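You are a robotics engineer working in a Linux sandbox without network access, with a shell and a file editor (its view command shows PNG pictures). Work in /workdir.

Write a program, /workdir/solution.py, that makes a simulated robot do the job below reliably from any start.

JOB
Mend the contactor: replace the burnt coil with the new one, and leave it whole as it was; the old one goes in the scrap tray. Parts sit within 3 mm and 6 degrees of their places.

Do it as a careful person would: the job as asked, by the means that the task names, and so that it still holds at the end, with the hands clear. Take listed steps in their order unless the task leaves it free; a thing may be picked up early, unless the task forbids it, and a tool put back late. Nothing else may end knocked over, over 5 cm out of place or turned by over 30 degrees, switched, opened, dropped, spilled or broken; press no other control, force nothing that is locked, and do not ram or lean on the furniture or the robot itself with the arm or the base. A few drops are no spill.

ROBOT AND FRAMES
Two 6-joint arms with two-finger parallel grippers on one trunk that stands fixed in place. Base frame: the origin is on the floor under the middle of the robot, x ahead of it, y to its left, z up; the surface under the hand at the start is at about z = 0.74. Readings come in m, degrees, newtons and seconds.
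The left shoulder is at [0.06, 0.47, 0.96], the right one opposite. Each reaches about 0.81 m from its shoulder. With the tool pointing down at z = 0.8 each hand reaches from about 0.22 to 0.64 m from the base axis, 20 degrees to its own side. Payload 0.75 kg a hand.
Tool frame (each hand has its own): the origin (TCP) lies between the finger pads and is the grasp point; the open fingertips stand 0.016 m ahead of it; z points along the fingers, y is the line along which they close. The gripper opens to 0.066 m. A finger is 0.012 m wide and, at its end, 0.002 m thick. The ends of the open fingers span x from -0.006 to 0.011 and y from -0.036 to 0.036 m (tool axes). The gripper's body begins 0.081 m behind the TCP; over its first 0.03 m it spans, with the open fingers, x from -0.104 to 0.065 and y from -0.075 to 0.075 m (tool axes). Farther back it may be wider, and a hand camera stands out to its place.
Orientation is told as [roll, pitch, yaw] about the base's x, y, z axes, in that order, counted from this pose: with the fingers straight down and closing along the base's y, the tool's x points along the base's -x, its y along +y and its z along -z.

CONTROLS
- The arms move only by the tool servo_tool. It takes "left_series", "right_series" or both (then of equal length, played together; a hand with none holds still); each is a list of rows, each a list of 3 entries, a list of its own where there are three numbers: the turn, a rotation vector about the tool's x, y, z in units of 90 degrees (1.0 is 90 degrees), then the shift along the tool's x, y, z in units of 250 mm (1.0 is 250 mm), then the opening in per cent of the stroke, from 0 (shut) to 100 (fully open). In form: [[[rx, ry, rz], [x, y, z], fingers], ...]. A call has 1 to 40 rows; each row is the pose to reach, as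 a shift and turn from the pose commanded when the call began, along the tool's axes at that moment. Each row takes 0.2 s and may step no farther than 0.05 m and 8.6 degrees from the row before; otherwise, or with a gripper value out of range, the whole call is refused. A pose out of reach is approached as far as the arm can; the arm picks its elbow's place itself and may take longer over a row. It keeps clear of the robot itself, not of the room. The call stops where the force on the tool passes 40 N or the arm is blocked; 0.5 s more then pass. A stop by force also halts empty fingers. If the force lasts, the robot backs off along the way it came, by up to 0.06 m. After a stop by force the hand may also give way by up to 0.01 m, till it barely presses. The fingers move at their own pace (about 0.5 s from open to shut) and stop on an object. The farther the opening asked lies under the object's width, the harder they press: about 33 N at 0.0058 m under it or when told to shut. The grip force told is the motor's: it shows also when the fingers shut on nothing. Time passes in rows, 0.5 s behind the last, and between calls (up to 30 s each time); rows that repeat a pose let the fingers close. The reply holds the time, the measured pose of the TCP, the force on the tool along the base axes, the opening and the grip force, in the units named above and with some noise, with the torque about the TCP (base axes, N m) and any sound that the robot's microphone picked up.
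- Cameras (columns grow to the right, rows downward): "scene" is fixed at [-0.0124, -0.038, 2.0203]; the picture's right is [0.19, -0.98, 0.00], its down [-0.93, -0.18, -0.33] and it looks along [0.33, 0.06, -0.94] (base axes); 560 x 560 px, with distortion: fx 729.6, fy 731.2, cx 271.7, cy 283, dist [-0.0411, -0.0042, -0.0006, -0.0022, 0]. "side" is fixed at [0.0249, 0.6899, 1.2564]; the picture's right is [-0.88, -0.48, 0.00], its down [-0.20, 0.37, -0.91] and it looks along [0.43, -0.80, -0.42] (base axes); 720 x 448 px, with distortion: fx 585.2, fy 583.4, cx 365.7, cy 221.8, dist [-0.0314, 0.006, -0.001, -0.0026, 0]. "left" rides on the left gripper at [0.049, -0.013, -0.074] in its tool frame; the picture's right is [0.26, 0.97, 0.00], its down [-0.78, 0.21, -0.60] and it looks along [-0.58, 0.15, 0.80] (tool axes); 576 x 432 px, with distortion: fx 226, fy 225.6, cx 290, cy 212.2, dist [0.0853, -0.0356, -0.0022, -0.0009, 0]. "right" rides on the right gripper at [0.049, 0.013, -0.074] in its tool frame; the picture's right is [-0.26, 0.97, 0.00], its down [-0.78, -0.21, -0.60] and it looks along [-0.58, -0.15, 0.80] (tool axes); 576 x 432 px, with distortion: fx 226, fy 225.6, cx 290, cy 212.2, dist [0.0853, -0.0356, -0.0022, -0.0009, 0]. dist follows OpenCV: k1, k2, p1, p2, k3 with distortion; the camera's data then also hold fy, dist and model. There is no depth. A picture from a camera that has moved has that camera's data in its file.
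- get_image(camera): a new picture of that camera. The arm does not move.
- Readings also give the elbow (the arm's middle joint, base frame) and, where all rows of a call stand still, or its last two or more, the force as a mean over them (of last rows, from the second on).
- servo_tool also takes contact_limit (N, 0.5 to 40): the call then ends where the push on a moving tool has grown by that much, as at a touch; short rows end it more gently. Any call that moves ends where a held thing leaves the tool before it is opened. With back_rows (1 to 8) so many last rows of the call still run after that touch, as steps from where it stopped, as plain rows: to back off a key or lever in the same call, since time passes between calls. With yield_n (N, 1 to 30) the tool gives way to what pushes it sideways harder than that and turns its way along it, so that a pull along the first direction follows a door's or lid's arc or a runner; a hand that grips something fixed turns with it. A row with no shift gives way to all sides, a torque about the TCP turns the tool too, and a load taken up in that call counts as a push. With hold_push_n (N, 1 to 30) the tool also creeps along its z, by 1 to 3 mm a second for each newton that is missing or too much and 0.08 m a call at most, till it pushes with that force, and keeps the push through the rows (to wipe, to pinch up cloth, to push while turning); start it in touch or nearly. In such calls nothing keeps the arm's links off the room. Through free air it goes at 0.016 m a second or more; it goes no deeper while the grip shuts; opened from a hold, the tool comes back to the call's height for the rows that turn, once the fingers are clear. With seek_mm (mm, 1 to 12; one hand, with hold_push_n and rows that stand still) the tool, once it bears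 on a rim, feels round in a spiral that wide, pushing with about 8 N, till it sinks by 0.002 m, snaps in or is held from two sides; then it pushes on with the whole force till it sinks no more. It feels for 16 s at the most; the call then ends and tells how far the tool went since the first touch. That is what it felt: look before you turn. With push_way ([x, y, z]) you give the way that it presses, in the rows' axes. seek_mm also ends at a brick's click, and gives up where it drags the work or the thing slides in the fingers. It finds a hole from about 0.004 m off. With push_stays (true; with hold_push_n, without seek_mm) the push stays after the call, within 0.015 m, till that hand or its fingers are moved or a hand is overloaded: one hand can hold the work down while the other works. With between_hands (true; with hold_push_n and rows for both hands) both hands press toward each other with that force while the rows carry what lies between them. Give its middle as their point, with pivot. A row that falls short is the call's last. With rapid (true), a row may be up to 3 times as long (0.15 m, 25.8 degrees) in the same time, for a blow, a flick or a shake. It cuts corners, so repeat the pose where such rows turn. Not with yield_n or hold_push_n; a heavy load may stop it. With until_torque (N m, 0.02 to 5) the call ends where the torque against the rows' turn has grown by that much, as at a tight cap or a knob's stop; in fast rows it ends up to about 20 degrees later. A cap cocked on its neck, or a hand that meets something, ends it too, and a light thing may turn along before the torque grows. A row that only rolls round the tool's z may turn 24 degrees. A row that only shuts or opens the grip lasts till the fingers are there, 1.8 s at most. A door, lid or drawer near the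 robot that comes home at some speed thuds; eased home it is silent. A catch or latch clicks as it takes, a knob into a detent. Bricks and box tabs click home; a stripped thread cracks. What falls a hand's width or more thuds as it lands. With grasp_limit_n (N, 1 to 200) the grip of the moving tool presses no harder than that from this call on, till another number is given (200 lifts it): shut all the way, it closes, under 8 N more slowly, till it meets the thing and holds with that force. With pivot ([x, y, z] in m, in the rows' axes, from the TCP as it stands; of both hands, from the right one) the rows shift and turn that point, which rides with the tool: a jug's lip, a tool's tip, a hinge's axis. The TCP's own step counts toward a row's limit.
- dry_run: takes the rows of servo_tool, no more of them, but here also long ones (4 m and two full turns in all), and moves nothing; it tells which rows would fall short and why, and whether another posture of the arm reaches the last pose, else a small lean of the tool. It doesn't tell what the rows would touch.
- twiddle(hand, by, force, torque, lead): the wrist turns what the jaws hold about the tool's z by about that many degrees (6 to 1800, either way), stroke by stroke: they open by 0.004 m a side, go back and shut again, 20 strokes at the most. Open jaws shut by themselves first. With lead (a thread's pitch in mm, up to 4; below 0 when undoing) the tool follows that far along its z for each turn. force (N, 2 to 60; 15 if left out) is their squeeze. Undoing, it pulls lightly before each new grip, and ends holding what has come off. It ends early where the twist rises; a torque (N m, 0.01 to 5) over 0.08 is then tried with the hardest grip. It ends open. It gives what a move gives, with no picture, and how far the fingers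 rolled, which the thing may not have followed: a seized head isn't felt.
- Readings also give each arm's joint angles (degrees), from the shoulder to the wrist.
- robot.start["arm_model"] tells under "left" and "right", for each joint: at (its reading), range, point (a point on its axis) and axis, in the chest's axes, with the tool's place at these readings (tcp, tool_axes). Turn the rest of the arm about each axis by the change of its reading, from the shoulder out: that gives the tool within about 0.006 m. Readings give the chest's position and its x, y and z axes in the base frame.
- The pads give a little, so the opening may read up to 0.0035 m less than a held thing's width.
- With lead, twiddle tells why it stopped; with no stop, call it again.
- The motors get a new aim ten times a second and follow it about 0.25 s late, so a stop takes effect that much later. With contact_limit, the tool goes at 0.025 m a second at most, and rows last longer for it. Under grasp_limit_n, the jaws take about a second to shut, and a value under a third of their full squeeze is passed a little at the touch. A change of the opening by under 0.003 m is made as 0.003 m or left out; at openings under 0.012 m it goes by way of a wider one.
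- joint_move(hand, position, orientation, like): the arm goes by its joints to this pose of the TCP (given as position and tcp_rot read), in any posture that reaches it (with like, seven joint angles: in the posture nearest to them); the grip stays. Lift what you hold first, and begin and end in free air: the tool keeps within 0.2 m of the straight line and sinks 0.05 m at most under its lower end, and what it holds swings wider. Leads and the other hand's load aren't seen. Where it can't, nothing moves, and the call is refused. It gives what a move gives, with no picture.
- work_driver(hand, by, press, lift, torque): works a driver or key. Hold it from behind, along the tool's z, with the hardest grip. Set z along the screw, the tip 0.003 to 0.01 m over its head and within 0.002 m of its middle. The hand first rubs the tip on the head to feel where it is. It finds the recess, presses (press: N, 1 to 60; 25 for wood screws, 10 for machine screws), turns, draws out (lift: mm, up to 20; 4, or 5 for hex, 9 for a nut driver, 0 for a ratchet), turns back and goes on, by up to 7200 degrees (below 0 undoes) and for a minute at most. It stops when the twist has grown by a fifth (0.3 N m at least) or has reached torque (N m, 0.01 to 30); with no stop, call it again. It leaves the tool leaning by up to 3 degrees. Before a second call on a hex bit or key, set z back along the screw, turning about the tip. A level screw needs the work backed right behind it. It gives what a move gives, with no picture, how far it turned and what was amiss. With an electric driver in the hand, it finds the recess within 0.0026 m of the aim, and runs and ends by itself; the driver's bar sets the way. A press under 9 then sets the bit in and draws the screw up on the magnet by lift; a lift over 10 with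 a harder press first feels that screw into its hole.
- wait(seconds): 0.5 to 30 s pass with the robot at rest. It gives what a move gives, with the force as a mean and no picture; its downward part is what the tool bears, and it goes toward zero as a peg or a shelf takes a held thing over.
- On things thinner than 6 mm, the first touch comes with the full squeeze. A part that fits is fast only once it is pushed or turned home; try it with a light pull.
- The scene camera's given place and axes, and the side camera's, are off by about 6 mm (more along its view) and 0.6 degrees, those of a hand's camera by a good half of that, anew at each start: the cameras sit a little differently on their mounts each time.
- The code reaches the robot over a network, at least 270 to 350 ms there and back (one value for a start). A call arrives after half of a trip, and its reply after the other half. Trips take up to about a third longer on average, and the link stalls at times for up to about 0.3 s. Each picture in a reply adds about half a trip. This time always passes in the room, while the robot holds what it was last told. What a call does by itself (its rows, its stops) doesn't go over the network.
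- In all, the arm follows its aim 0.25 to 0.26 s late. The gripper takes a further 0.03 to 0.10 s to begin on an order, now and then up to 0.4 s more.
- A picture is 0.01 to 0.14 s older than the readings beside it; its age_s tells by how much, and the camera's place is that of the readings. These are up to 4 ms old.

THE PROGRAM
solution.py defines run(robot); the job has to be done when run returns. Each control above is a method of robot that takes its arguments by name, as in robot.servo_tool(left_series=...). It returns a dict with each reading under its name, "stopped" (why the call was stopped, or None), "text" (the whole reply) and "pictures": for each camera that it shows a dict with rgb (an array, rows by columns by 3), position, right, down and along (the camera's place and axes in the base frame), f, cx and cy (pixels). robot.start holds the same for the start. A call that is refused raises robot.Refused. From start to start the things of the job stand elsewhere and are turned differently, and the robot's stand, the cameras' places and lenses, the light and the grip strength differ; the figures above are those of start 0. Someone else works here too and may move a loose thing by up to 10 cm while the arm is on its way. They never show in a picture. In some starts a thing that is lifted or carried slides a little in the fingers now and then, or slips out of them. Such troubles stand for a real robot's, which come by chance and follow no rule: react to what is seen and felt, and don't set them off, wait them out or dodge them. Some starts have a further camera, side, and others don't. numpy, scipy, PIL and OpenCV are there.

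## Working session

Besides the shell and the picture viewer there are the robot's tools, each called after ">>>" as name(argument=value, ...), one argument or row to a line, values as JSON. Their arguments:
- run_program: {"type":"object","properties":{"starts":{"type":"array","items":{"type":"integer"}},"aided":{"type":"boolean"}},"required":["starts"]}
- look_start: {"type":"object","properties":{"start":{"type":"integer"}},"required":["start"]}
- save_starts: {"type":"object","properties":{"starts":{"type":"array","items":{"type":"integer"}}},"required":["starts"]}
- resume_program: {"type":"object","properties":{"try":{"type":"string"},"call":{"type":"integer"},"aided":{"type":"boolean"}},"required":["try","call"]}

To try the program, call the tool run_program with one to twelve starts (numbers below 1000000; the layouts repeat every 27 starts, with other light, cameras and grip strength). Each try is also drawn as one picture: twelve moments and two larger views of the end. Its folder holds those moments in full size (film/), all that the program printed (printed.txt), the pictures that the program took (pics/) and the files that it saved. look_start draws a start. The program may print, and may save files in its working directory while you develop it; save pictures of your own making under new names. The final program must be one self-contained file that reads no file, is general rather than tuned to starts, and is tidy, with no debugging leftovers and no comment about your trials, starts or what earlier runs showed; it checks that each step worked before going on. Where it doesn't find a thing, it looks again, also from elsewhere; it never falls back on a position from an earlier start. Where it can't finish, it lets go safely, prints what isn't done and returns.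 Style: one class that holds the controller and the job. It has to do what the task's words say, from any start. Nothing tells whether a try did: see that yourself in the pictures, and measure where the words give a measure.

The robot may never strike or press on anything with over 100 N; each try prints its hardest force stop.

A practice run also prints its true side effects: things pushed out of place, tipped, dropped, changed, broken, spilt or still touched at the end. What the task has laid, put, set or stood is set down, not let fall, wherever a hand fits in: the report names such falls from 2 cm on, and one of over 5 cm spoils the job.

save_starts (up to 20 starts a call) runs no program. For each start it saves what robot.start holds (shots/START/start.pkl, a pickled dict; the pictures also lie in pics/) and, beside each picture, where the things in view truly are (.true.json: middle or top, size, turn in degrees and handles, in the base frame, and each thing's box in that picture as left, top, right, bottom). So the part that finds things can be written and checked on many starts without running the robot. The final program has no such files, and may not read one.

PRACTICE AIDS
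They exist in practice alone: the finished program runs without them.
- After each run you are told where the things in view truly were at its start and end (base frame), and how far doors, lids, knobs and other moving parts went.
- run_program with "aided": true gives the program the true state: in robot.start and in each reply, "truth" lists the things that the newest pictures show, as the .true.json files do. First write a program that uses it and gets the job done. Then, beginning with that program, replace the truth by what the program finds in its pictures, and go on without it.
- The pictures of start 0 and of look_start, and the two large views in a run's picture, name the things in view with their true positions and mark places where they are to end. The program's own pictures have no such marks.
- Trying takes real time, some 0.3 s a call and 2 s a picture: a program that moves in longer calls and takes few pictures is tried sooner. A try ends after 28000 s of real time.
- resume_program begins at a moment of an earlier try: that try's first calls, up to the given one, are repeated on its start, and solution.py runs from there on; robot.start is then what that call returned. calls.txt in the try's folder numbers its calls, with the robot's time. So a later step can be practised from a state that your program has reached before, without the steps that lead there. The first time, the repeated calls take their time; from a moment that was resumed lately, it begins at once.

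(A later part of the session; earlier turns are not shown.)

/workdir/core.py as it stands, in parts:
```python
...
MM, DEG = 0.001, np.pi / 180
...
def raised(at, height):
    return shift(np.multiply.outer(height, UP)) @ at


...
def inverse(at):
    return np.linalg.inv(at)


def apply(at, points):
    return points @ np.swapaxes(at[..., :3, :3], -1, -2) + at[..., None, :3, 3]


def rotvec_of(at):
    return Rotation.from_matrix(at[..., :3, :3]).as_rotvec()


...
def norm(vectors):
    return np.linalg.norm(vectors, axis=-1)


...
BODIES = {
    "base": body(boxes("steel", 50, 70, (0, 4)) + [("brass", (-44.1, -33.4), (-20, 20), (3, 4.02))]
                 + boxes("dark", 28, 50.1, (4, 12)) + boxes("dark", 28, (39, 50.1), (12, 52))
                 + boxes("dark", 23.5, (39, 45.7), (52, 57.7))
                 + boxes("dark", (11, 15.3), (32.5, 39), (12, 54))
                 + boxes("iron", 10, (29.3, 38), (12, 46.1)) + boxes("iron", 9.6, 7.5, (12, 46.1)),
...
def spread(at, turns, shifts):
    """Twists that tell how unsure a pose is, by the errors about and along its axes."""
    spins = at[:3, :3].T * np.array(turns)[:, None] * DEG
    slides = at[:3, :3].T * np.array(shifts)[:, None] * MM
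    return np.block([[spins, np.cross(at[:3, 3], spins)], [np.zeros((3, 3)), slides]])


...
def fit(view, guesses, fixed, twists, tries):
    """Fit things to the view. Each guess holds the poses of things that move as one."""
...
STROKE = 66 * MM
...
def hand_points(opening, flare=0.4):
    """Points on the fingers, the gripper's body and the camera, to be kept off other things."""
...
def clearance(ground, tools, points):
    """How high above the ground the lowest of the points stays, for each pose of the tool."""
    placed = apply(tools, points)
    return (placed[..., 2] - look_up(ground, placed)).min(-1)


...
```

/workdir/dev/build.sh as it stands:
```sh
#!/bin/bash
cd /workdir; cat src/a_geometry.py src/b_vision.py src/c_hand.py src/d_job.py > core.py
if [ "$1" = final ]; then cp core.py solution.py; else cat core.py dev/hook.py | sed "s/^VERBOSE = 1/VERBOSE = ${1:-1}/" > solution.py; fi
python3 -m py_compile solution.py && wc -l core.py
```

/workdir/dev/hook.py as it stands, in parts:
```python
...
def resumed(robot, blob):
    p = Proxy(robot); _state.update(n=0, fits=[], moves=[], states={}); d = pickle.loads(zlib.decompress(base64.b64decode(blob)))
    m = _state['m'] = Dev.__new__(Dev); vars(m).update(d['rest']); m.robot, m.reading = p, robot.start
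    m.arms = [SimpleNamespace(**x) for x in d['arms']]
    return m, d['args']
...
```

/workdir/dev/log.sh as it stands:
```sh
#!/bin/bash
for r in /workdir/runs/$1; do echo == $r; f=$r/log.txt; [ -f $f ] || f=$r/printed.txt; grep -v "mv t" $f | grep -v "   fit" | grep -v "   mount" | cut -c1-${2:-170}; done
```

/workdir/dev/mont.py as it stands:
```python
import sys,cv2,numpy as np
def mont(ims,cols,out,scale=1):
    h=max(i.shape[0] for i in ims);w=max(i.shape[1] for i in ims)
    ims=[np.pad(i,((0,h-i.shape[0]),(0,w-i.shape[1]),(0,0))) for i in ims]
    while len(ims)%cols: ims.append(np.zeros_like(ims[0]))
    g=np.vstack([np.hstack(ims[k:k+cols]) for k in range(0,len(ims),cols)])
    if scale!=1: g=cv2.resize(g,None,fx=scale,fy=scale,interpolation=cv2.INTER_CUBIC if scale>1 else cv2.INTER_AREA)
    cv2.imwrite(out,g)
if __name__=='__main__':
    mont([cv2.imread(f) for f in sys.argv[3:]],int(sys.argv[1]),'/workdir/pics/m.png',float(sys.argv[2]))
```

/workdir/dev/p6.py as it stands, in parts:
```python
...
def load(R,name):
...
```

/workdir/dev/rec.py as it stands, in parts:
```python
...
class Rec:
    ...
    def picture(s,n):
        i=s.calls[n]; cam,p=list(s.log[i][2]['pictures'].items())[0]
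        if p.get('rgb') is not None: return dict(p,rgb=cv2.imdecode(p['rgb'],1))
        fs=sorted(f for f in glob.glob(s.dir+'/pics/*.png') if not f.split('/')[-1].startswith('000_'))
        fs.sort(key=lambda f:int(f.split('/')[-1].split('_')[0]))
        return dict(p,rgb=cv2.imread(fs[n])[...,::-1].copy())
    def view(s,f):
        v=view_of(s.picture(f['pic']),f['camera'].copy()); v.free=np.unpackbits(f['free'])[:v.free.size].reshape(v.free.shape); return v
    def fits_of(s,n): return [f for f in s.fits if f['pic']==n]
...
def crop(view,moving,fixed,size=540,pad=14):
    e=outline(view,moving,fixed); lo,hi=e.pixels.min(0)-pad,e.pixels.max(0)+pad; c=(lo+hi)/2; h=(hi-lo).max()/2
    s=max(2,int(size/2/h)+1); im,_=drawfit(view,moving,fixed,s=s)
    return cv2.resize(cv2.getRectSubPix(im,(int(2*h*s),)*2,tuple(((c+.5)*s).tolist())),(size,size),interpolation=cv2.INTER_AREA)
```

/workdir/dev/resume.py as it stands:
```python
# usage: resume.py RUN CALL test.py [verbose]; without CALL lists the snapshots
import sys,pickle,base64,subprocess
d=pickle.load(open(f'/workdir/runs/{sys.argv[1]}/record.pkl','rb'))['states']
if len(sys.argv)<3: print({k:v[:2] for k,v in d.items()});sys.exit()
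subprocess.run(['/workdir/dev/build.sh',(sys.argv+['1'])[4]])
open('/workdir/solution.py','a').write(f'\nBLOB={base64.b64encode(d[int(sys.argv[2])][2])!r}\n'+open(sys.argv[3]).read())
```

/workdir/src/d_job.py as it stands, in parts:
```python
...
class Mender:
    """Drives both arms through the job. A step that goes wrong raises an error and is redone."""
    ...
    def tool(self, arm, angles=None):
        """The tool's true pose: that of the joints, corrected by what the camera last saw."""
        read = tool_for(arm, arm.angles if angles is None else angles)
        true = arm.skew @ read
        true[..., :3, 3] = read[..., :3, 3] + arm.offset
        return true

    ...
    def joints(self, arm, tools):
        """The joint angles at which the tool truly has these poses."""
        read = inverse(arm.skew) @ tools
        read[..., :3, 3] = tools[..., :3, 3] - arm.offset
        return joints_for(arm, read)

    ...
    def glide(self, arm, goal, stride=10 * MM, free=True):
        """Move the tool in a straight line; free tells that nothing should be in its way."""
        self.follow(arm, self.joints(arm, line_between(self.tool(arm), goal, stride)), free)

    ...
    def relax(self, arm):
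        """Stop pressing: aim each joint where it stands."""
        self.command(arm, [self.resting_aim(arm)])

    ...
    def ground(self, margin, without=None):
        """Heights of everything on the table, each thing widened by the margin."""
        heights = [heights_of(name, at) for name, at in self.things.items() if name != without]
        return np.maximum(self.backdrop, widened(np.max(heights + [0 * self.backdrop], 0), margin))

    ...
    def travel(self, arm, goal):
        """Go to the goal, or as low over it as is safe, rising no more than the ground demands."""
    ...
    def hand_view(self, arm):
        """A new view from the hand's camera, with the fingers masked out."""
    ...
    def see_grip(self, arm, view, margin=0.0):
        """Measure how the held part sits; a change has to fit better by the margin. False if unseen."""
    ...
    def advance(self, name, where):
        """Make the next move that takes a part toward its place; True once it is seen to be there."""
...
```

```bash
cd /workdir && grep -E "t=(43[4-9]|4[4-7][0-9]) " runs/030_start89/log.txt | cut -c1-260; echo; grep -E "t=(29[7-9]|30[0-9]|31[0-2]) " runs/030_start84/log.txt | cut -c1-260; python3 - <<'E'
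exec(open('/workdir/dev/rec.py').read())
for run,calls in (('030_start89',(257,258,259,260,261,262,263,264,265)),('030_start84',(190,191,192,193))):
    R=Rec(run)
    for c in calls:
        n,kw,o=R.log[c-1]
        print(run,c,n,len(kw.get('left_series',[])),o.get('left_position'),o.get('left_tcp_rot'),o.get('left_wrist_force'),o.get('left_joint angles'),o.get('left_elbow'),'R',o.get('right_position'))
E
```

```text
  t=434 grip 55.0 F=[-2.0, 1.1, 5.7] skew=[ 0.79 -1.98 -2.12] off=[0.64 4.81 0.66]
     mv t=435 glide n=3 z=50.5 e=[-2.2  2.2 -0.6] want=[ 0.   -3.52 -0.27  1.07  3.73 -1.26] miss=[ 0.04 -0.04  0.25  0.04  0.37 -0.14] F=[-0.1, 0.2, -12.1]
  t=439 call 259 HEARD None STOP stopped in row 11 (left hand): the force on the tool passed its limit at 40 N (the readings are from after the stop); the commanded pose is now the measured one F=[12.3, -16.7, -2.3] w=56.8
     mv t=439 travel n=12 z=102.1 e=[-49.63  20.32 -16.77] want=[ -4.25  23.13 -58.27   3.69  33.53  -9.88] miss=[-1.74 -4.36 11.6  -2.78 -2.22  0.88] F=[12.3, -16.7, -2.3]
     mv t=442 glide n=4 z=136.5 e=[0.7 1.6 4.4] want=[ 0.   -2.48 -1.88  0.26  4.32 -0.69] miss=[ 0.18 -0.43 -0.15  0.06  0.67  0.29] F=[-0.7, -0.7, -9.1]
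  t=448 call 262 HEARD None STOP stopped in row 21 (left hand): the force on the tool passed its limit at 40 N (the readings are from after the stop); the commanded pose is now the measured one F=[-3.7, 1.9, -1.9] w=55.8
     mv t=448 travel n=14 z=89.9 e=[ 16.81 -19.67  44.78] want=[ 13.19  -2.14  25.83   7.27 -29.48 -66.05] miss=[-0.61 -5.08 -1.42 -0.58 -0.35  0.05] F=[-3.7, 1.9, -1.9]
     mv t=450 glide n=4 z=115.2 e=[-1.2  1.3 -4.8] want=[-0.   -3.35 -1.43  0.14  4.78 -0.19] miss=[ 0.06  0.63 -0.05 -0.05  0.25  0.09] F=[0.4, 0.1, -9.8]
  t=453 call 265 HEARD None STOP stopped in row 7 (left hand): the force on the tool passed its limit at 40 N (the readings are from after the stop); the commanded pose is now the measured one F=[-9.0, 8.7, 2.1] w=56.0
     mv t=453 travel n=8 z=84.4 e=[ 59.21 -16.77  39.26] want=[ -9.8   -2.19  20.57   1.94 -12.03 -11.37] miss=[ 4.39 -1.81 -7.2   0.35  1.11  4.27] F=[-9.0, 8.7, 2.1]
     mv t=456 glide n=4 z=109.2 e=[ 0.8  0.1 -5.6] want=[-0.   -3.84 -1.45 -0.09  5.29  0.12] miss=[ 0.09  1.18 -0.62 -0.01  0.41  0.18] F=[-0.6, -0.6, -10.7]
  t=459 call 268 HEARD None STOP stopped in row 12 (left hand): the force on the tool passed its limit at 40 N (the readings are from after the stop); the commanded pose is now the measured one F=[-6.3, 5.7, -2.5] w=55.5
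     mv t=459 travel n=16 z=77.1 e=[ 48.5  -26.78  31.96] want=[ -1.81   1.78  14.52 -10.49  -7.95  81.73] miss=[  1.28  -1.26  -6.91   3.09   0.47 -27.93] F=[-6.3, 5.7, -2.5]
     mv t=462 glide n=4 z=105.7 e=[ 1.1 -0.3 -1.5] want=[-0.   -4.2  -1.36  0.82  5.52 -1.02] miss=[ 0.02  0.42 -0.29  0.18  0.04 -0.28] F=[-0.8, -0.6, -10.9]
     mv t=465 travel n=11 z=76.2 e=[  5.32 -15.06  31.09] want=[ 17.03  31.29 -41.96  -0.89  18.31  28.03] miss=[-0.94 -2.99 -0.82 -0.91  0.51 -0.03] F=[-21.8, 4.4, 24.9]
     mv t=470 glide n=4 z=99.4 e=[-0.3  2.7 -7.3] want=[-0.   -2.63 -1.43  0.3   4.03 -0.6 ] miss=[ 0.3   0.79  0.03 -0.14 -0.06  0.1 ] F=[0.4, -0.1, -9.5]
     mv t=476 travel n=23 z=88.0 e=[ 3.33  2.46 -3.22] want=[ -41.19   -0.1     1.84   16.61    1.11 -122.77] miss=[ 0.27  0.52 -0.24  0.52  0.32  0.07] F=[1.9, -2.9, 4.1]
  t=476 p51 grip moved [0.13 0.41 3.66] [-1.2  -2.09  0.5 ]
     mv t=478 glide n=1 z=88.6 e=[3.56 1.07 0.61] want=[ 0.75 -0.54  0.75 -3.18 -1.41  1.62] miss=[ 0.21  0.13 -0.33  0.57  0.33  0.28] F=[7.7, -19.5, -5.1]
     mv t=479 nudge n=1 z=88.9 e=[1.71 0.06 0.66] want=[ 0.    0.    0.   -1.13  0.    0.32] miss=[ 0.07 -0.19  0.24  0.35 -0.45 -0.12] F=[8.3, -18.0, -6.4]

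  t=297 grip 31.3 F=[4.8, -0.6, 6.4] skew=[-0.54  1.39  0.17] off=[8.39 6.75 3.16]
     mv t=298 glide n=3 z=44.3 e=[-1.2 -0.2 -1.1] want=[ 0.   -2.46 -0.    1.16  2.22 -1.56] miss=[-0.04  0.11  0.03 -0.07  0.14  0.16] F=[5.2, -2.7, -9.8]
  t=303 call 192 HEARD None STOP stopped in row 16 (left hand): the force on the tool passed its limit at 40 N (the readings are from after the stop); the commanded pose is now the measured one F=[8.2, -4.6, -3.0] w=31.3
     mv t=303 travel n=17 z=93.3 e=[52.71 57.61 -8.77] want=[-29.93  -1.32 -10.31  11.31   2.58 -35.77] miss=[ 7.81 -0.45  1.93  1.49  1.8   6.27] F=[8.2, -4.6, -3.0]
     mv t=306 glide n=4 z=119.1 e=[-2.5  0.6 -3.9] want=[ 0.   -2.69 -1.49  0.71  4.1  -1.1 ] miss=[-0.05  0.41 -0.03 -0.3   0.47  0.2 ] F=[2.5, -0.2, -9.9]
     mv t=312 travel n=24 z=41.4 e=[-3.67 -1.66  1.17] want=[   6.34   -1.37   22.14   41.69  -16.15 -127.34] miss=[-0.3  -0.46  0.49 -0.58 -0.13  0.14] F=[2.0, -2.4, 5.0]
  t=312 p38 grip moved [ 1.    0.12 -0.01] [-0.07 -7.47  0.56]
030_start89 257 servo_tool 3 [0.277, 0.2389, 0.7898] [-2.7, -4.9, -88.1] [-0.1, 0.2, -12.1] [43.4, 15.5, 0.0, 129.2, 9.6, 34.2, -52.7] [0.16, 0.376, 1.233] R [0.3251, -0.4774, 0.9831]
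030_start89 258 get_image 0 None None None None None R None
030_start89 259 servo_tool 12 [0.3509, 0.0883, 0.8419] [-7.3, -3.6, -89.1] [12.3, -16.7, -2.3] [49.4, 34.2, 0.0, 82.5, 8.7, 65.5, -43.7] [0.2021, 0.304, 1.1739] R [0.3251, -0.4774, 0.9831]
030_start89 260 servo_tool 1 [0.3508, 0.0887, 0.8419] [-7.3, -3.6, -89.1] [10.8, -13.1, -4.4] [49.4, 34.2, 0.0, 82.6, 8.6, 65.4, -43.7] [0.2019, 0.3051, 1.1749] R [0.3251, -0.4774, 0.9831]
030_start89 261 servo_tool 4 [0.3515, 0.0903, 0.8763] [-7.3, -3.5, -89.3] [-0.7, -0.7, -9.1] [49.3, 31.3, 0.0, 80.6, 8.3, 70.4, -43.3] [0.1951, 0.3141, 1.186] R [0.3251, -0.4774, 0.9832]
030_start89 262 servo_tool 21 [0.4155, 0.201, 0.8245] [-5.2, -9.1, -12.4] [-3.7, 1.9, -1.9] [36.7, 24.0, 0.0, 105.0, 1.6, 40.6, 22.7] [0.202, 0.3651, 1.2101] R [0.3251, -0.4774, 0.9832]
030_start89 263 servo_tool 1 [0.4152, 0.2012, 0.8246] [-5.2, -9.0, -12.4] [-3.8, 3.1, -1.7] [36.7, 24.0, 0.0, 105.0, 1.6, 40.7, 22.7] [0.202, 0.3651, 1.2101] R [0.3251, -0.4774, 0.9832]
030_start89 264 servo_tool 4 [0.414, 0.2025, 0.8498] [-4.8, -8.3, -12.5] [0.4, 0.1, -9.8] [36.6, 21.3, 0.0, 103.5, 1.5, 45.7, 22.8] [0.1919, 0.372, 1.218] R [0.3251, -0.4774, 0.9832]
030_start89 265 servo_tool 8 [0.3579, 0.2039, 0.8237] [-5.1, -9.9, -12.2] [-9.0, 8.7, 2.1] [42.0, 17.3, 0.0, 116.9, -0.8, 34.8, 29.9] [0.1681, 0.372, 1.229] R [0.325, -0.4774, 0.9832]
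030_start84 190 servo_tool 3 [0.4882, 0.2034, 0.7811] [0.9, -19.6, -86.6] [5.2, -2.7, -9.8] [25.4, 38.5, 0.0, 90.6, 24.7, 43.2, -78.1] [0.2708, 0.3702, 1.158] R [0.3165, -0.4674, 0.9799]
030_start84 191 get_image 0 None None None None None R None
030_start84 192 servo_tool 17 [0.4008, 0.0527, 0.829] [2.7, -16.4, -89.5] [8.2, -4.6, -3.0] [47.5, 36.6, 0.0, 82.2, 11.9, 47.6, -48.6] [0.2129, 0.3029, 1.165] R [0.3168, -0.4676, 0.98]
030_start84 193 servo_tool 1 [0.4025, 0.0546, 0.8287] [2.7, -16.4, -89.3] [4.6, -1.0, -2.3] [47.2, 36.6, 0.0, 82.3, 11.9, 47.6, -48.8] [0.214, 0.303, 1.1649] R [0.3167, -0.4675, 0.9799]
```

```bash
cd /workdir && cat > dev/tr1.py <<'E'
# replay offline up to a call; print the planned path of that travel
exec(open('/workdir/dev/rec.py').read())
import zlib
R=Rec(sys.argv[1]); C=int(sys.argv[2])
k=max(k for k,v in R.states.items() if k<C and v[0]=='advance')
d=pickle.loads(zlib.decompress(R.states[k][2]))
class Stop(BaseException): pass
class Off:
    start=R.start; i=k; n=sum(c[0]=='get_image' for c in R.log[:k])
    def get_image(s,camera): s.i+=1;s.n+=1;return dict(pictures={camera:R.picture(s.n-1)})
    def servo_tool(s,**kw): s.i+=1; return R.log[s.i-1][2]
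class M(Mender):
    def follow(s,arm,path,free=True):
        if s.robot.i==C-1:
            pts=apply(arm.grip,BODIES[arm.holds].points[::3]) if arm.holds else hand_points(STROKE)
            T=s.tool(arm,np.array(path)); g0=s.ground(0); g1=s.ground(14*MM)
            print('base',s.things['base'][:3,3]*1000,'start',s.tool(arm)[:3,3]*1000,'trim',arm.trim/DEG)
            for i,(t,q) in enumerate(zip(T,path)): print(i+1,t[:3,3]*1000-[0,0,740],q/DEG,'clear',round(clearance(g0,t,pts)*1000),round(clearance(g1,t,pts)*1000))
            print(R.log[C-1][2]['text'][:900])
            raise Stop
        Mender.follow(s,arm,path,free)
m=M.__new__(M);vars(m).update(d['rest']);m.arms=[SimpleNamespace(**x) for x in d['arms']]; m.robot=Off()
m.reading=[c[2] for c in R.log[:k] if c[0]!='get_image'][-1]
try: m.advance(*d['args'])
except Stop: pass
E
python3 dev/tr1.py 030_start89 259; python3 dev/tr1.py 030_start84 192
```

```text
base [400.58  51.51 740.  ] start [277.27 243.82 789.97] trim [[-0.06 -0.3   0.29  0.09  0.05  0.09]
 [ 0.17 -0.18 -0.14 -0.11  0.18 -0.12]]
1 [277.27 243.82  59.56] [-43.4  -64.93 117.68  -9.17  36.08  52.17] clear 27 27
2 [293.44 224.15  77.06] [-43.83 -64.38 111.57  -8.43  41.44  50.7 ] clear 45 45
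3 [308.83 204.93  94.56] [-44.25 -63.41 105.31  -7.88  46.55  49.42] clear 63 63
4 [323.4  186.2  110.47] [-44.68 -61.91  98.98  -7.46  51.22  48.29] clear 79 75
5 [337.14 168.   119.22] [-45.1  -59.43  92.95  -7.21  54.61  47.4 ] clear 84 30
6 [350.01 150.4  119.22] [-45.53 -56.07  87.43  -7.07  56.63  46.71] clear 36 14
7 [362.   133.44 119.22] [-45.96 -52.78  81.89  -6.88  58.73  45.98] clear 14 14
8 [373.09 117.16 119.12] [-46.38 -49.55  76.34  -6.68  60.9   45.23] clear 14 14
9 [383.26 101.62 119.03] [-46.81 -46.37  70.78  -6.44  63.13  44.45] clear 14 14
10 [392.5   86.85 118.97] [-47.23 -43.25  65.21  -6.19  65.43  43.64] clear 14 14
11 [400.8   72.9  118.91] [-47.66 -40.17  59.63  -5.91  67.78  42.82] clear 30 14
12 [400.8   72.9  118.84] [-47.66 -40.16  59.63  -5.91  67.77  42.82] clear 30 14
time: 439.2
left_position: [0.3509, 0.0883, 0.8419]
left_tcp_rot: [-7.3, -3.6, -89.1]
left_wrist_force: [12.3, -16.7, -2.3]
left_moment: [0.16, 0.22, -0.01]
left_grip_width: 0.0568
left_gripper_force: 32.7
left_joint angles: [49.4, 34.2, 0.0, 82.5, 8.7, 65.5, -43.7]
left_elbow: [0.2021, 0.304, 1.1739]
right_position: [0.3251, -0.4774, 0.9831]
right_tcp_rot: [-1.2, 0.6, -0.5]
right_wrist_force: [-0.6, 0.5, -0.4]
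right_moment: [-0.01, 0.0, -0.01]
right_grip_width: 0.066
right_gripper_force: 0.1
right_joint angles: [-0.7, -15.2, 0.0, 121.1, -1.3, 74.7, 0.1]
right_elbow: [0.039, -0.4698, 1.2649]
left joints allow a turn about the tool's z of: [130.0, -220.0]
chest position: [0.0001, -0.0, 0.9601]
chest axes: [[1.0, 0.0, 0.0], [0.0, 1.0, 0.0], [0.0, 0.0, 1.0]]
stops so far: 1, the hardest at 40 N
stopped in row 11 (left hand): the force on the tool passed its limit at 40 N (the readings are f
base [357.61  -2.83 740.  ] start [497.49 209.81 785.41] trim [[-0.04 -0.27 -0.09  0.01  0.18 -0.05]
 [ 0.08 -0.28 -0.15 -0.07 -0.05 -0.14]]
1 [497.49 209.81  55.48] [-25.41 -41.53  79.23 -24.15  44.43  77.33] clear 26 26
2 [497.49 209.81  65.56] [-25.41 -42.68  79.07 -23.62  45.63  76.58] clear 36 36
3 [497.49 209.81  75.63] [-25.41 -43.81  78.85 -23.11  46.86  75.85] clear 46 46
4 [497.49 209.81  85.71] [-25.41 -44.89  78.57 -22.62  48.13  75.12] clear 56 56
5 [497.49 209.81  95.78] [-25.41 -45.94  78.22 -22.15  49.42  74.41] clear 66 66
6 [489.69 189.34 106.4 ] [-28.13 -46.56  76.92 -20.94  50.49  70.86] clear 43 43
7 [480.9  169.02 115.15] [-30.85 -46.94  75.65 -19.85  51.32  67.47] clear 25 25
8 [471.12 148.91 115.15] [-33.57 -46.49  74.8  -19.11  50.97  64.65] clear 14 14
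9 [460.33 129.05 115.15] [-36.29 -46.03  73.97 -18.36  50.6   61.83] clear 36 36
10 [448.56 109.5  106.4 ] [-39.01 -44.77  73.57 -17.93  49.04  59.48] clear 50 50
11 [435.78  90.31  89.37] [-41.73 -42.67  73.44 -17.81  46.41  57.57] clear 63 59
12 [422.03  71.52  98.12] [-44.45 -43.08  72.3  -16.7   47.13  54.19] clear 68 67
13 [407.3   53.19 102.35] [-47.18 -43.04  71.33 -15.76  47.26  51.07] clear 72 18
14 [391.6   35.38 102.35] [-49.9  -42.59  70.54 -14.98  46.82  48.16] clear 18 14
15 [374.96  18.13 102.35] [-52.62 -42.13  69.76 -14.18  46.36  45.25] clear 14 14
16 [357.39   1.5  102.23] [-55.34 -41.67  69.   -13.39  45.87  42.32] clear 14 14
17 [357.39   1.5  102.07] [-55.34 -41.66  69.01 -13.39  45.85  42.33] clear 14 14
time: 303.4
left_position: [0.4008, 0.0527, 0.829]
left_tcp_rot: [2.7, -16.4, -89.5]
left_wrist_force: [8.2, -4.6, -3.0]
left_moment: [-0.11, -0.17, 0.03]
left_grip_width: 0.0313
left_gripper_force: 31.6
left_joint angles: [47.5, 36.6, 0.0, 82.2, 11.9, 47.6, -48.6]
left_elbow: [0.2129, 0.3029, 1.165]
right_position: [0.3168, -0.4676, 0.98]
right_tcp_rot: [1.9, -1.4, -3.5]
right_wrist_force: [7.7, 0.9, 4.2]
right_moment: [0.0, 0.42, -0.02]
right_grip_width: 0.066
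right_gripper_force: 0.0
right_joint angles: [-0.9, -18.1, 0.0, 124.3, 2.0, 72.3, 1.9]
right_elbow: [0.0238, -0.4689, 1.264]
left joints allow a turn about the tool's z of: [120.0, -220.0]
chest position: [-0.0, 0.0001, 0.9601]
chest axes: [[1.0, -0.0001, -0.0001], [0.0001, 1.0, -0.0001], [0.0001, 0.0001, 1.0]]
stops so far: 1, the hardest at 40 N
stopped in row 16 (left hand): the force on the tool passed its limit at 40 N (the 
```

```bash
cd /workdir && python3 - <<'E'
import pickle,glob,numpy as np,re
np.set_printoptions(suppress=True,precision=2,linewidth=170)
E=[];
for r in sorted(glob.glob('runs/02[0238]_start*')+glob.glob('runs/030_start*')):
    try: d=pickle.load(open(r+'/record.pkl','rb'))
    except Exception as e: continue
    for m in d['moves']:
        if m['by']=='travel' and m['n']>5: E.append([*m['e'],*((m['qg']-m['q0'])*57.3),m['n'],m['F'][2]])
    L=open(r+'/log.txt').read().split('\n')
    last=None
    for i,l in enumerate(L):
        if ' mv t=' in l: last=l
        if 'grip moved' in l and last and ' travel ' in last:
            v=[float(x) for x in re.findall(r'-?\d+\.\d*',l.split('moved')[1])]
            if np.linalg.norm(v[3:])>2.5:
                plan=[x for x in L[:i] if 'PLAN' in x][-1]
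                print(r[5:],plan.split('PLAN')[1][:32],l.strip()[:80],last.split('e=')[1].split('want')[0],last.split('F=')[1])
E=np.array(E); print(len(E),np.percentile(E[:,2],[0.2,1,5,50,95,99]))
for lo,hi in ((-90,-40),(-40,-20),(-20,0),(0,20),(20,90)):
    k=(E[:,5]>lo)&(E[:,5]<hi); print(lo,hi,k.sum(),np.percentile(E[k,2],[1,10,50,90]))
E
```

```text
020_start39  armature->seat left via=seat up t=235 p27 grip moved [ 2.61 -0.93 -3.37] [ 0.02  2.71 -0.35] [-1.37  1.35 -2.6 ]  [-16.7, 12.8, -1.4]
020_start42  new coil->seat left via=seat up t=229 p24 grip moved [2.18 0.02 1.78] [ 0.07  3.84 -0.08] [ 0.25  0.07 -0.82]  [5.2, -4.9, 3.7]
022_start60  cover->aside left via=aside up= t=41 p3 grip moved [-1.6  -0.02  7.99] [ 0.4  -2.57 -0.02] [-0.26 -0.53  1.1 ]  [3.0, -3.2, 5.2]
023_start65  carrier->seat right via=aside u t=434 p47 grip moved [-6.54  0.24  5.44] [-0.38 11.1   0.63] [ 0.17 -0.22  0.05]  [-9.4, -11.7, 7.9]
023_start66  armature->seat left via=seat up t=208 p26 grip moved [ 2.28 -0.16 -4.9 ] [ 0.05  4.16 -0.09] [-0.15 -0.12 -0.28]  [18.0, -10.7, -5.4]
023_start69  armature->seat left via=seat up t=379 p40 grip moved [-1.14  1.2   4.19] [-0.54 -2.67  0.6 ] [-0.76  1.96 -4.06]  [0.5, -0.6, -9.1]
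023_start70  burnt coil->tray right via=tray t=136 p15 grip moved [0.52 0.09 1.95] [ 0.1   2.81 -0.11] [0.29 0.24 0.15]  [1.9, 2.8, 4.3]
030_start82  carrier->aside left via=aside u t=65 p7 grip moved [-0.94  0.08  1.47] [-0.09 -2.66  0.03] [ 2.02 -1.57  0.98]  [2.8, -2.5, 6.1]
030_start84  carrier->seat left via=seat up= t=312 p38 grip moved [ 1.    0.12 -0.01] [-0.07 -7.47  0.56] [-3.67 -1.66  1.17]  [2.0, -2.4, 5.0]
030_start88  burnt coil->tray left via=tray  t=136 p15 grip moved [1.57 0.09 1.48] [-0.09  4.04  0.09] [-0.38  1.46 -2.57]  [3.0, -2.9, 4.8]
030_start89  cover->seat left via=aside up=[ t=516 p55 grip moved [-9.07  0.04  5.3 ] [-0.05 -2.66 -0.13] [-0.46  2.52  1.57]  [1.5, -1.3, 5.4]
1460 [-19.54  -5.82  -3.91  -0.3    2.77   6.04]
-90 -40 278 [-9.28 -3.97 -1.82  1.69]
-40 -20 244 [-6.07 -3.4  -1.    1.58]
-20 0 146 [-7.52 -3.99 -1.28  1.73]
0 20 156 [-4.38 -2.49  0.28  2.34]
20 90 635 [-4.36 -1.67  0.41  2.35]
```

```bash
cd /workdir && dev/log.sh 030_start84 200 | sed -n '/new coil->seat/,/carrier->seat/p' | cut -c1-200; grep -h "SEATED? new coil" runs/02[0238]_start*/log.txt runs/030*/log.txt | python3 -c "
import sys,re,numpy as np
A=np.array([[float(x) for x in re.findall(r'-?\d+\.\d*',l.split('coil')[1])] for l in sys.stdin]); print(len(A),np.sort(np.abs(A[:,5]))[-12:])"
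```

```text
t=152 call 95 p17 PLAN new coil->seat right via=seat up=[0. 0. 1.]>[0. 0. 1.] from [ 305.64 -107.77  770.16] lean 10 span 0.406 roll 36 to [357.62  -3.49 782.16] lean 10 span 0.525 roll -35
  t=168 descend touch=False e=[ 0.59 -0.06  0.08] F=[-2.2, -4.5, 6.1]
  t=169 grip 47.3 F=[-3.4, -3.5, 5.4] skew=[-1.66 -0.11  3.25] off=[ 8.53 -2.53  1.84]
  t=195 p23 entered [ 0.52 -0.39 30.42] [ 0.27  0.5  -0.1 ]
  t=203 descend touch=True e=[0.9  0.17 8.92] F=[-8.5, -12.5, 10.7]
  t=203 sunk True [0.45 0.12 0.92] [-0.06  0.8   0.21]
  t=208 SEATED? new coil [-0.02  0.46  0.23] [ 0.01 -0.    0.2 ]
t=208 call 137 p25 PLAN armature->seat right via=seat up=[ 0. -0.  1.]>[0. 0. 1.] from [ 460.78 -141.33  764.16] lean 10 span 0.497 roll -57 to [357.62  -3.49 810.26] lean 10 span 0.527 roll -35
  t=221 descend touch=False e=[-0.77 -0.38 -0.27] F=[-8.2, -5.3, 5.0]
  t=222 grip 19.5 F=[-7.8, -6.6, 4.5] skew=[-1.63  0.48  3.26] off=[ 8.53 -2.53  2.09]
  t=240 p30 entered [-1.12 -0.35  7.41] [-0.89  0.54  0.41]
  t=244 descend touch=True e=[1.03 0.94 8.02] F=[-12.0, -21.7, 13.5]
  t=244 sunk True [0.88 0.53 0.01] [-0.91  0.36  0.07]
  t=250 SEATED? armature [0.4  0.4  0.07] [-0.    0.    0.12]
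t=250 call 169 p32 PLAN carrier->seat left via=seat up=[0. 0. 1.]>[0. 0. 1.] from [441.16 221.23 764.03] lean 15 span 0.429 roll 77 to [357.59  -0.59 817.03] lean 15 span 0.516 roll 39
59 [0.23 0.23 0.24 0.24 0.25 0.25 0.26 0.29 0.32 0.35 0.36 0.38]
```

```bash
cd /workdir && cat > /tmp/q.py <<'E'
exec(open('/workdir/dev/rec.py').read())
R=Rec('030_start84'); ims=[]
for pic in (24,31):
    f=R.fits_of(pic)[1]; v=R.view(f); th={**f['fixed'],**f['guesses'][0]}; seat=raised(th['base'],BODIES['new coil'].seat)
    oth={k:a for k,a in th.items() if k!='new coil'}
    for tw in (spread(seat,(.1,.1,.6),(.7,.7,.3)),spread(seat,(.3,.3,4),(1,1,.5))):
        g=fit(v,[{'new coil':seat}],oth,tw,40); d=inverse(seat)@g.poses['new coil']; print(pic,g.score,g.size,d[:3,3]*1000,rotvec_of(d)/DEG)
    ims.append(crop(v,g.poses,oth,pad=30))
mont(ims,2,'/workdir/pics/m.png')
E
python3 /tmp/q.py
```

```text
24 0.8879218852920832 298.3345526417066 [-0.02  0.46  0.24] [ 0.  -0.   0.2]
24 0.9176786954947536 297.7209555311123 [-0.04  0.4   0.48] [ 0.08 -0.02  0.33]
31 0.7492596112058083 200.00747206713288 [-0.03  0.37  0.09] [ 0.   -0.    0.15]
31 0.75306880203754 200.1372790202752 [-0.06  0.39  0.22] [ 0.03 -0.02  0.37]
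```

View /workdir/pics/m.png

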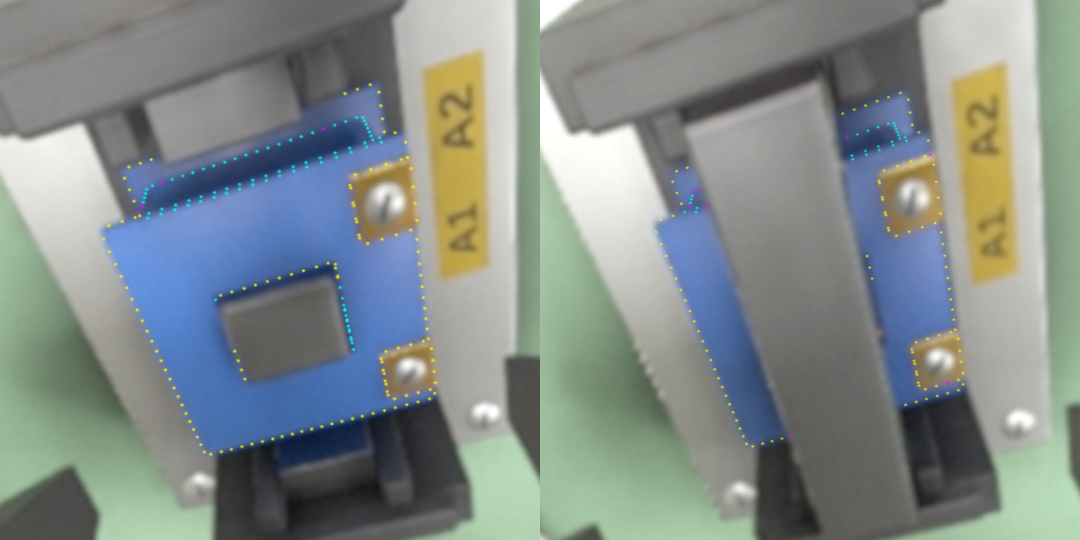

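```bash
cd /workdir && cat > /tmp/q.py <<'E'
exec(open('/workdir/dev/rec.py').read())
R=Rec('030_start84'); ims=[]
for pic in (42,43,44,45):
    F=R.fits_of(pic); i=[k for k,f in enumerate(F) if 'base' in f['guesses'][0]][0]; f=F[i]; v=R.view(f); th={**f['fixed'],**f['found']['poses']}; seat=raised(th['base'],BODIES['new coil'].seat)
    oth={k:a for k,a in th.items() if k!='new coil'}
    g=fit(v,[{'new coil':seat}],oth,spread(seat,(.3,.3,4),(1,1,.5)),40); d=inverse(seat)@g.poses['new coil']; print(pic,g.score,g.size,d[:3,3]*1000,rotvec_of(d)/DEG)
E
python3 /tmp/q.py; ls runs/030_start84/film; grep -n "19[0-3]" runs/030_start84/calls.txt | head; python3 - <<'E'
exec(open('/workdir/dev/rec.py').read())
R=Rec('030_start84'); print(R.log[191][2]['text'][850:])
R=Rec('030_start89'); print(R.log[258][2]['text'][850:])
E
```

```text
00_0s.png
01_26s.png
02_51s.png
03_75s.png
04_98s.png
05_124s.png
06_156s.png
07_196s.png
08_244s.png
09_303s.png
10_377s.png
11_445s.png
121:121 191.3 s servo_tool
122:122 192.4 s servo_tool
123:123 192.7 s get_image
190:190 298.5 s servo_tool
191:191 298.9 s get_image
192:192 303.4 s servo_tool
193:193 304.5 s servo_tool
e force on the tool passed its limit at 40 N (the readings are from after the stop); the commanded pose is now the measured one
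 tool passed its limit at 40 N (the readings are from after the stop); the commanded pose is now the measured oneTraceback (most recent call last):
  File "/tmp/q.py", line 4, in <module>
    F=R.fits_of(pic); i=[k for k,f in enumerate(F) if 'base' in f['guesses'][0]][0]; f=F[i]; v=R.view(f); th={**f['fixed'],**f['found']['poses']}; seat=raised(th['base'],BODIES['new coil'].seat)
                        ~~~~~~~~~~~~~~~~~~~~~~~~~~~~~~~~~~~~~~~~~~~~~~~~~~~~~~~~^^^
IndexError: list index out of range
```

```bash
cd /workdir && sed -i 's/for pic in (42,43,44,45)/for pic in (44,45)/' /tmp/q.py && python3 /tmp/q.py; python3 -c "
import cv2; a=cv2.imread('runs/030_start84/film/09_303s.png'); print(a.shape)"
```

```text
44 0.6779486208691009 106.44374269112669 [-0.06 -0.55  0.02] [-0.02  0.04  3.63]
45 0.8108579774193803 120.71862857317863 [-0.74 -1.13  0.2 ] [-0.   -0.01  1.47]
(400, 640, 3)
```

View /workdir/runs/030_start84/film/09_303s.png

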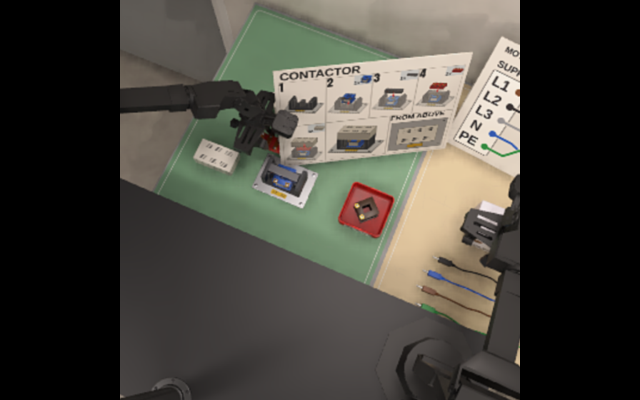

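```bash
cd /workdir && python3 dev/resume.py 030_start84 && cat > dev/t20.py <<'E'

def run(robot):
    import io, contextlib
    m, a = resumed(robot, BLOB); buf = io.StringIO(); name, side, seat = a
    arm = [x for x in m.arms if x.side == side][0]; out = []
    with contextlib.redirect_stdout(buf):
        m.glide(arm, raised(m.tool(arm), 20 * MM)); m.see_grip(arm, m.hand_view(arm))
        goal = seat @ inverse(arm.grip); start = m.tool(arm); paths = []
        f = m.follow; m.follow = lambda arm, path, free=True: paths.append(path)
        m.travel(arm, goal); m.follow = f
        T = m.tool(arm, paths[0])
        for dz in (20, 10, 5, 0, -4):
            try:
                m.follow(arm, m.joints(arm, raised(T, dz * MM))); r = 'ok'
            except RuntimeError as e: r = str(e)[:30]
            e = (m.tool(arm) - raised(T[-1], dz * MM))[:3, 3] * 1000; g = arm.grip
            if r != 'ok': m.relax(arm)
            m.glide(arm, raised(m.tool(arm), 40 * MM))
            with suppress(RuntimeError): m.see_grip(arm, m.hand_view(arm))
            out.append(f'{dz} {r} e={e} grip {(arm.grip-g)[:3,3]*1000} {rotvec_of(arm.grip@inverse(g))/DEG}')
            if r != 'ok': break
            m.glide(arm, raised(start, 100 * MM), 25 * MM); m.glide(arm, raised(start, max(dz,0) * MM - 10 * MM)); m.glide(arm, raised(start, max(dz,0) * MM))
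    print('\n'.join(out))
E
```

```text
{3: ('advance', 'cover'), 27: ('advance', 'carrier'), 48: ('advance', 'armature'), 72: ('advance', 'burnt coil'), 95: ('advance', 'new coil'), 105: ('insert', 'new coil'), 137: ('advance', 'armature'), 146: ('insert', 'armature'), 169: ('advance', 'carrier'), 172: ('recover', ()), 176: ('advance', 'carrier'), 189: ('insert', 'carrier'), 192: ('recover', ()), 208: ('advance', 'carrier'), 220: ('insert', 'carrier'), 237: ('advance', 'cover'), 249: ('insert', 'cover'), 288: ('advance', 'cover')}
```

```bash
cd /workdir && python3 dev/resume.py 030_start84 189 dev/t20.py 1
```

```text
1424 core.py
```

>>> resume_program(
  try="030_start84",
  call=189,
)

```text
start 84: the program ran to its end; ended at 372 s after 32 calls; force stops 0; side effects: ct carrier is still touched; picture: runs/031_start84/film.png
truly, at the start (base frame, m): new coil middle [0.299, -0.109, 0.755], turned -146.0 degrees; arc cover middle [0.35, -0.005, 0.809], turned -90.0 degrees; burnt coil middle [0.35, -0.005, 0.767], turned -90.0 degrees; scrap tray top [0.355, -0.22, 0.744], turned -90.0 degrees; leaflet middle [0.572, -0.047, 0.873], turned -79.0 degrees; scrap tray middle [0.355, -0.22, 0.755], turned -90.0 degrees; blue plug middle [0.275, -0.421, 0.746], turned -90.0 degrees; brown plug middle [0.235, -0.421, 0.746], turned -90.0 degrees; black plug middle [0.315, -0.433, 0.746], turned -90.0 degrees; green plug middle [0.195, -0.433, 0.746], turned -90.0 degrees
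truly, at the end (base frame, m): new coil middle [0.35, -0.005, 0.767], turned -90.0 degrees; iron armature middle [0.35, -0.004, 0.794], turned -90.0 degrees; contact carrier middle [0.488, 0.202, 0.765], turned -86.0 degrees; arc cover middle [0.334, 0.174, 0.757], turned -89.0 degrees; burnt coil middle [0.355, -0.22, 0.759], turned -135.0 degrees; scrap tray top [0.355, -0.22, 0.744], turned -90.0 degrees; black plug middle [0.315, -0.433, 0.746], turned -90.0 degrees; blue plug middle [0.275, -0.421, 0.746], turned -90.0 degrees; brown plug middle [0.235, -0.421, 0.746], turned -90.0 degrees; green plug middle [0.195, -0.433, 0.746], turned -90.0 degrees; leaflet middle [0.58, -0.112, 0.873], turned -63.0 degrees; scrap tray middle [0.355, -0.22, 0.755], turned -90.0 degrees; wiring chart middle [0.681, -0.551, 0.873], turned -96.0 degrees
20 ok e=[ 0.22 -0.51 -0.57] grip [ 0.09 -0.18 -0.12] [-0.11 -0.01  0.04]
10 ok e=[-1.08 -0.71 -1.57] grip [0.02 0.03 0.03] [-0.11  0.    0.02]
5 ok e=[ 1.42 -1.01  0.13] grip [-0.09  0.1   0.24] [-0.14  0.19 -0.01]
0 ok e=[ 1.62 -1.21 -1.27] grip [-0.05  0.13  0.18] [-0.13  0.14  0.06]
-4 ok e=[-2.08  0.39 -1.07] grip [ 0.87 -0.12 -0.27] [ 0.03  1.57 -0.38]
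```

```bash
cd /workdir && ls runs/031_start84/film && python3 - <<'E'
import cv2,glob,numpy as np
a=sorted(glob.glob('runs/030_start84/film/*.png')); b=sorted(glob.glob('runs/031_start84/film/*.png'))
fs=[a[0],a[8],a[9],a[11],b[0],b[3],b[7],b[-1]]
ims=[]
for f in fs:
    im=cv2.imread(f)[20:260,180:520].copy(); cv2.putText(im,f[5:8]+' '+f.split('/')[-1],(5,235),0,.5,(0,255,255),1); ims.append(im)
cv2.imwrite('pics/m.png',np.vstack([np.hstack(ims[:4]),np.hstack(ims[4:])]))
E
```

```text
00_0s.png
01_32s.png
02_51s.png
03_75s.png
04_92s.png
05_115s.png
06_140s.png
07_176s.png
08_207s.png
09_262s.png
10_309s.png
11_372s.png
```

View /workdir/pics/m.png

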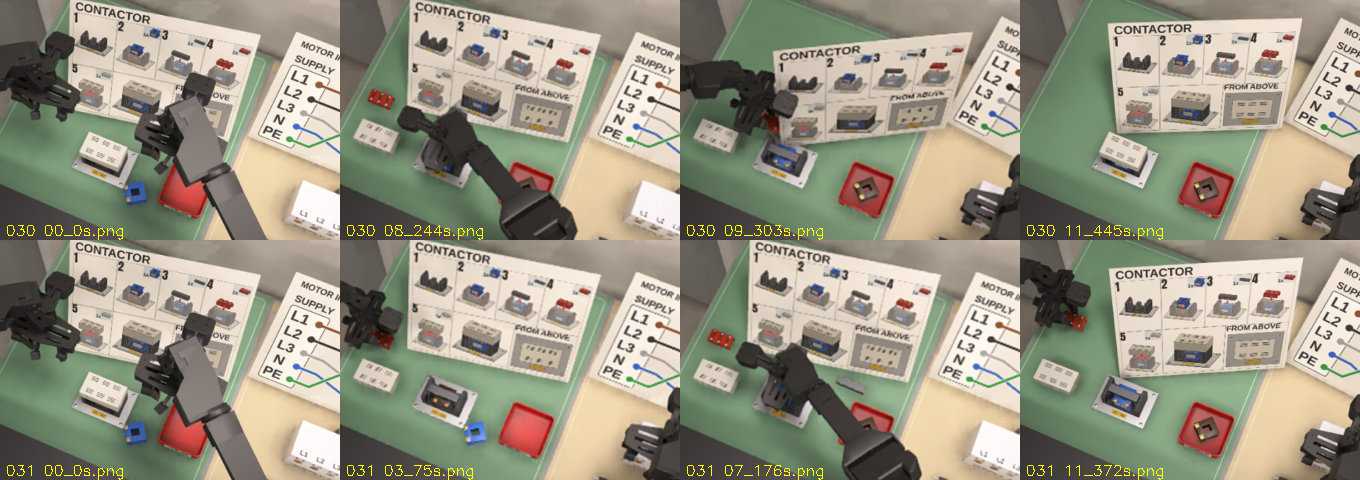

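>>> save_starts(
  starts=[84,89],
)

```text
shots/84: start.pkl, pics/000_scene.true.json, pics/000_right.true.json, pics/000_left.true.json, pics/000_side.true.json
shots/89: start.pkl, pics/000_scene.true.json, pics/000_right.true.json, pics/000_left.true.json, pics/000_side.true.json
```

```bash
cd /workdir && python3 - <<'E'
import json,glob
for f in sorted(glob.glob('shots/84/**/*.true.json',recursive=True)+glob.glob('shots/89/**/*.true.json',recursive=True)):
    d=json.load(open(f)); L=d if isinstance(d,list) else d.get('things',d)
    for t in L:
        if 'leaflet' in str(t) or 'chart' in str(t): print(f,t)
E
ls shots | wc -l; cat dev/c5.py
```

```text
shots/84/pics/000_left.true.json {'name': 'leaflet', 'centre': [0.572, -0.047, 0.873], 'size': [0.42, 0.193, 0.265], 'yaw': -79.0, 'tilt': 0, 'foot_top_z': [0.74, 1.005], 'box': [-45, 174, 293, 471]}
shots/84/pics/000_right.true.json {'name': 'leaflet', 'centre': [0.572, -0.047, 0.873], 'size': [0.42, 0.193, 0.265], 'yaw': -79.0, 'tilt': 0, 'foot_top_z': [0.74, 1.005], 'box': [279, 121, 592, 366]}
shots/84/pics/000_scene.true.json {'name': 'leaflet', 'centre': [0.572, -0.047, 0.873], 'size': [0.42, 0.193, 0.265], 'yaw': -79.0, 'tilt': 0, 'foot_top_z': [0.74, 1.005], 'box': [179, 24, 449, 228]}
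shots/84/pics/000_side.true.json {'name': 'leaflet', 'centre': [0.572, -0.047, 0.873], 'size': [0.42, 0.193, 0.265], 'yaw': -79.0, 'tilt': 0, 'foot_top_z': [0.74, 1.005], 'box': [77, 140, 356, 374]}
shots/89/pics/000_left.true.json {'name': 'leaflet', 'centre': [0.717, 0.089, 0.873], 'size': [0.42, 0.193, 0.265], 'yaw': -89.0, 'tilt': 0, 'foot_top_z': [0.74, 1.005], 'box': [65, 223, 316, 412]}
shots/89/pics/000_right.true.json {'name': 'leaflet', 'centre': [0.717, 0.089, 0.873], 'size': [0.42, 0.193, 0.265], 'yaw': -89.0, 'tilt': 0, 'foot_top_z': [0.74, 1.005], 'box': [332, 207, 631, 417]}
shots/89/pics/000_scene.true.json {'name': 'leaflet', 'centre': [0.717, 0.089, 0.873], 'size': [0.42, 0.193, 0.265], 'yaw': -89.0, 'tilt': 0, 'foot_top_z': [0.74, 1.005], 'box': [7, -13, 322, 180]}
shots/89/pics/000_side.true.json {'name': 'leaflet', 'centre': [0.717, 0.089, 0.873], 'size': [0.42, 0.193, 0.265], 'yaw': -89.0, 'tilt': 0, 'foot_top_z': [0.74, 1.005], 'box': [473, 60, 712, 307]}
109
# survey search on recorded scene pictures, new against the logged result
exec(open('/workdir/dev/rec.py').read())
import re,os
class Rb: pass
for d in sys.argv[1:]:
    R=Rec(os.path.basename(d)); r=Rb();r.start=R.start;m=Mender(r);v=view_of(R.picture(0));out=d[5:];bad=False
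    log=open(d+'/log.txt').read()
    for name in ('base','tray','new coil'):
        o=re.search(rf'SEARCH {name} ([\d.]+)/\d+ \[\s*(\S+)\s+(\S+?)\s*\]',log); so,xo,yo=map(float,o.groups())
        fits=m.search(v,name)
        if not fits: out+=f' | {name} NONE';bad=True;continue
        e=norm(middle_of(name,fits[0].at)[:2]*1000-[xo,yo])
        out+=f' | {name} {so:.2f}>{fits[0].score:.2f} e={e:.0f}'; bad|=fits[0].score<so-.05 or e>4 or fits[0].score<.6
        if fits[0].score>GOOD_FIT:
            m.things[name]=fits[0].at
            if name=='base': m.things.update({p:m.seat_of(p) for p,_ in STEPS[:4]})
    print(out,'BAD' if bad else '',flush=True)
    if 'base' in m.things:
        m.map_table(v); im=np.clip((m.ground(0)-TABLE)*1700,0,255).astype(np.uint8);im=cv2.merge([im,np.maximum(im,m.mat*np.uint8(90)),im])
        cv2.imwrite(f'pics/map_{d[-2:]}.png',im[90:560,80:400].transpose(1,0,2)[::-1,::-1])
```

```bash
cd /workdir && cat > dev/moved.py <<'E'
# has any printed sheet (leaflet, chart) moved between the first and last film frames?
import cv2,glob,sys,numpy as np
for r in sorted(sum([glob.glob('/workdir/runs/'+a) for a in sys.argv[1:]],[])):
    F=sorted(glob.glob(r+'/film/*.png'))
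    if len(F)<2: continue
    a,b=(cv2.resize(cv2.imread(f,0)[:,120:520],None,fx=2,fy=2,interpolation=cv2.INTER_CUBIC) for f in (F[0],F[-1]))
    s=cv2.SIFT_create(); (ka,da),(kb,db)=(s.detectAndCompute(i,(cv2.blur(i,(25,25))>130).astype(np.uint8)) for i in (a,b))
    M=[m for m,n in cv2.BFMatcher().knnMatch(da,db,k=2) if m.distance<.6*n.distance]
    p=np.array([ka[m.queryIdx].pt for m in M]);q=np.array([kb[m.trainIdx].pt for m in M]); d=np.linalg.norm(p-q,axis=1)/2
    k=(d>1.0)&(d<70)
    if k.sum()>=8:
        H,i=cv2.estimateAffine2D(p[k],q[k],ransacReprojThreshold=3); i=i.ravel()>0
        if i.sum()>=8 and np.ptp(p[k][i],axis=0).max()>90: print(r.split('/')[-1],'MOVED',i.sum(),'of',len(M),'px',d[k][i].min().round(1),d[k][i].max().round(1))
print('checked')
E
python3 dev/moved.py '01[78]_*' '02*' '03*'
```

```text
018_start35 MOVED 8 of 967 px 1.4 4.9
022_start57 MOVED 180 of 290 px 2.4 4.6
030_start84 MOVED 133 of 306 px 22.2 35.0
031_start84 MOVED 133 of 285 px 24.2 39.9
checked
```

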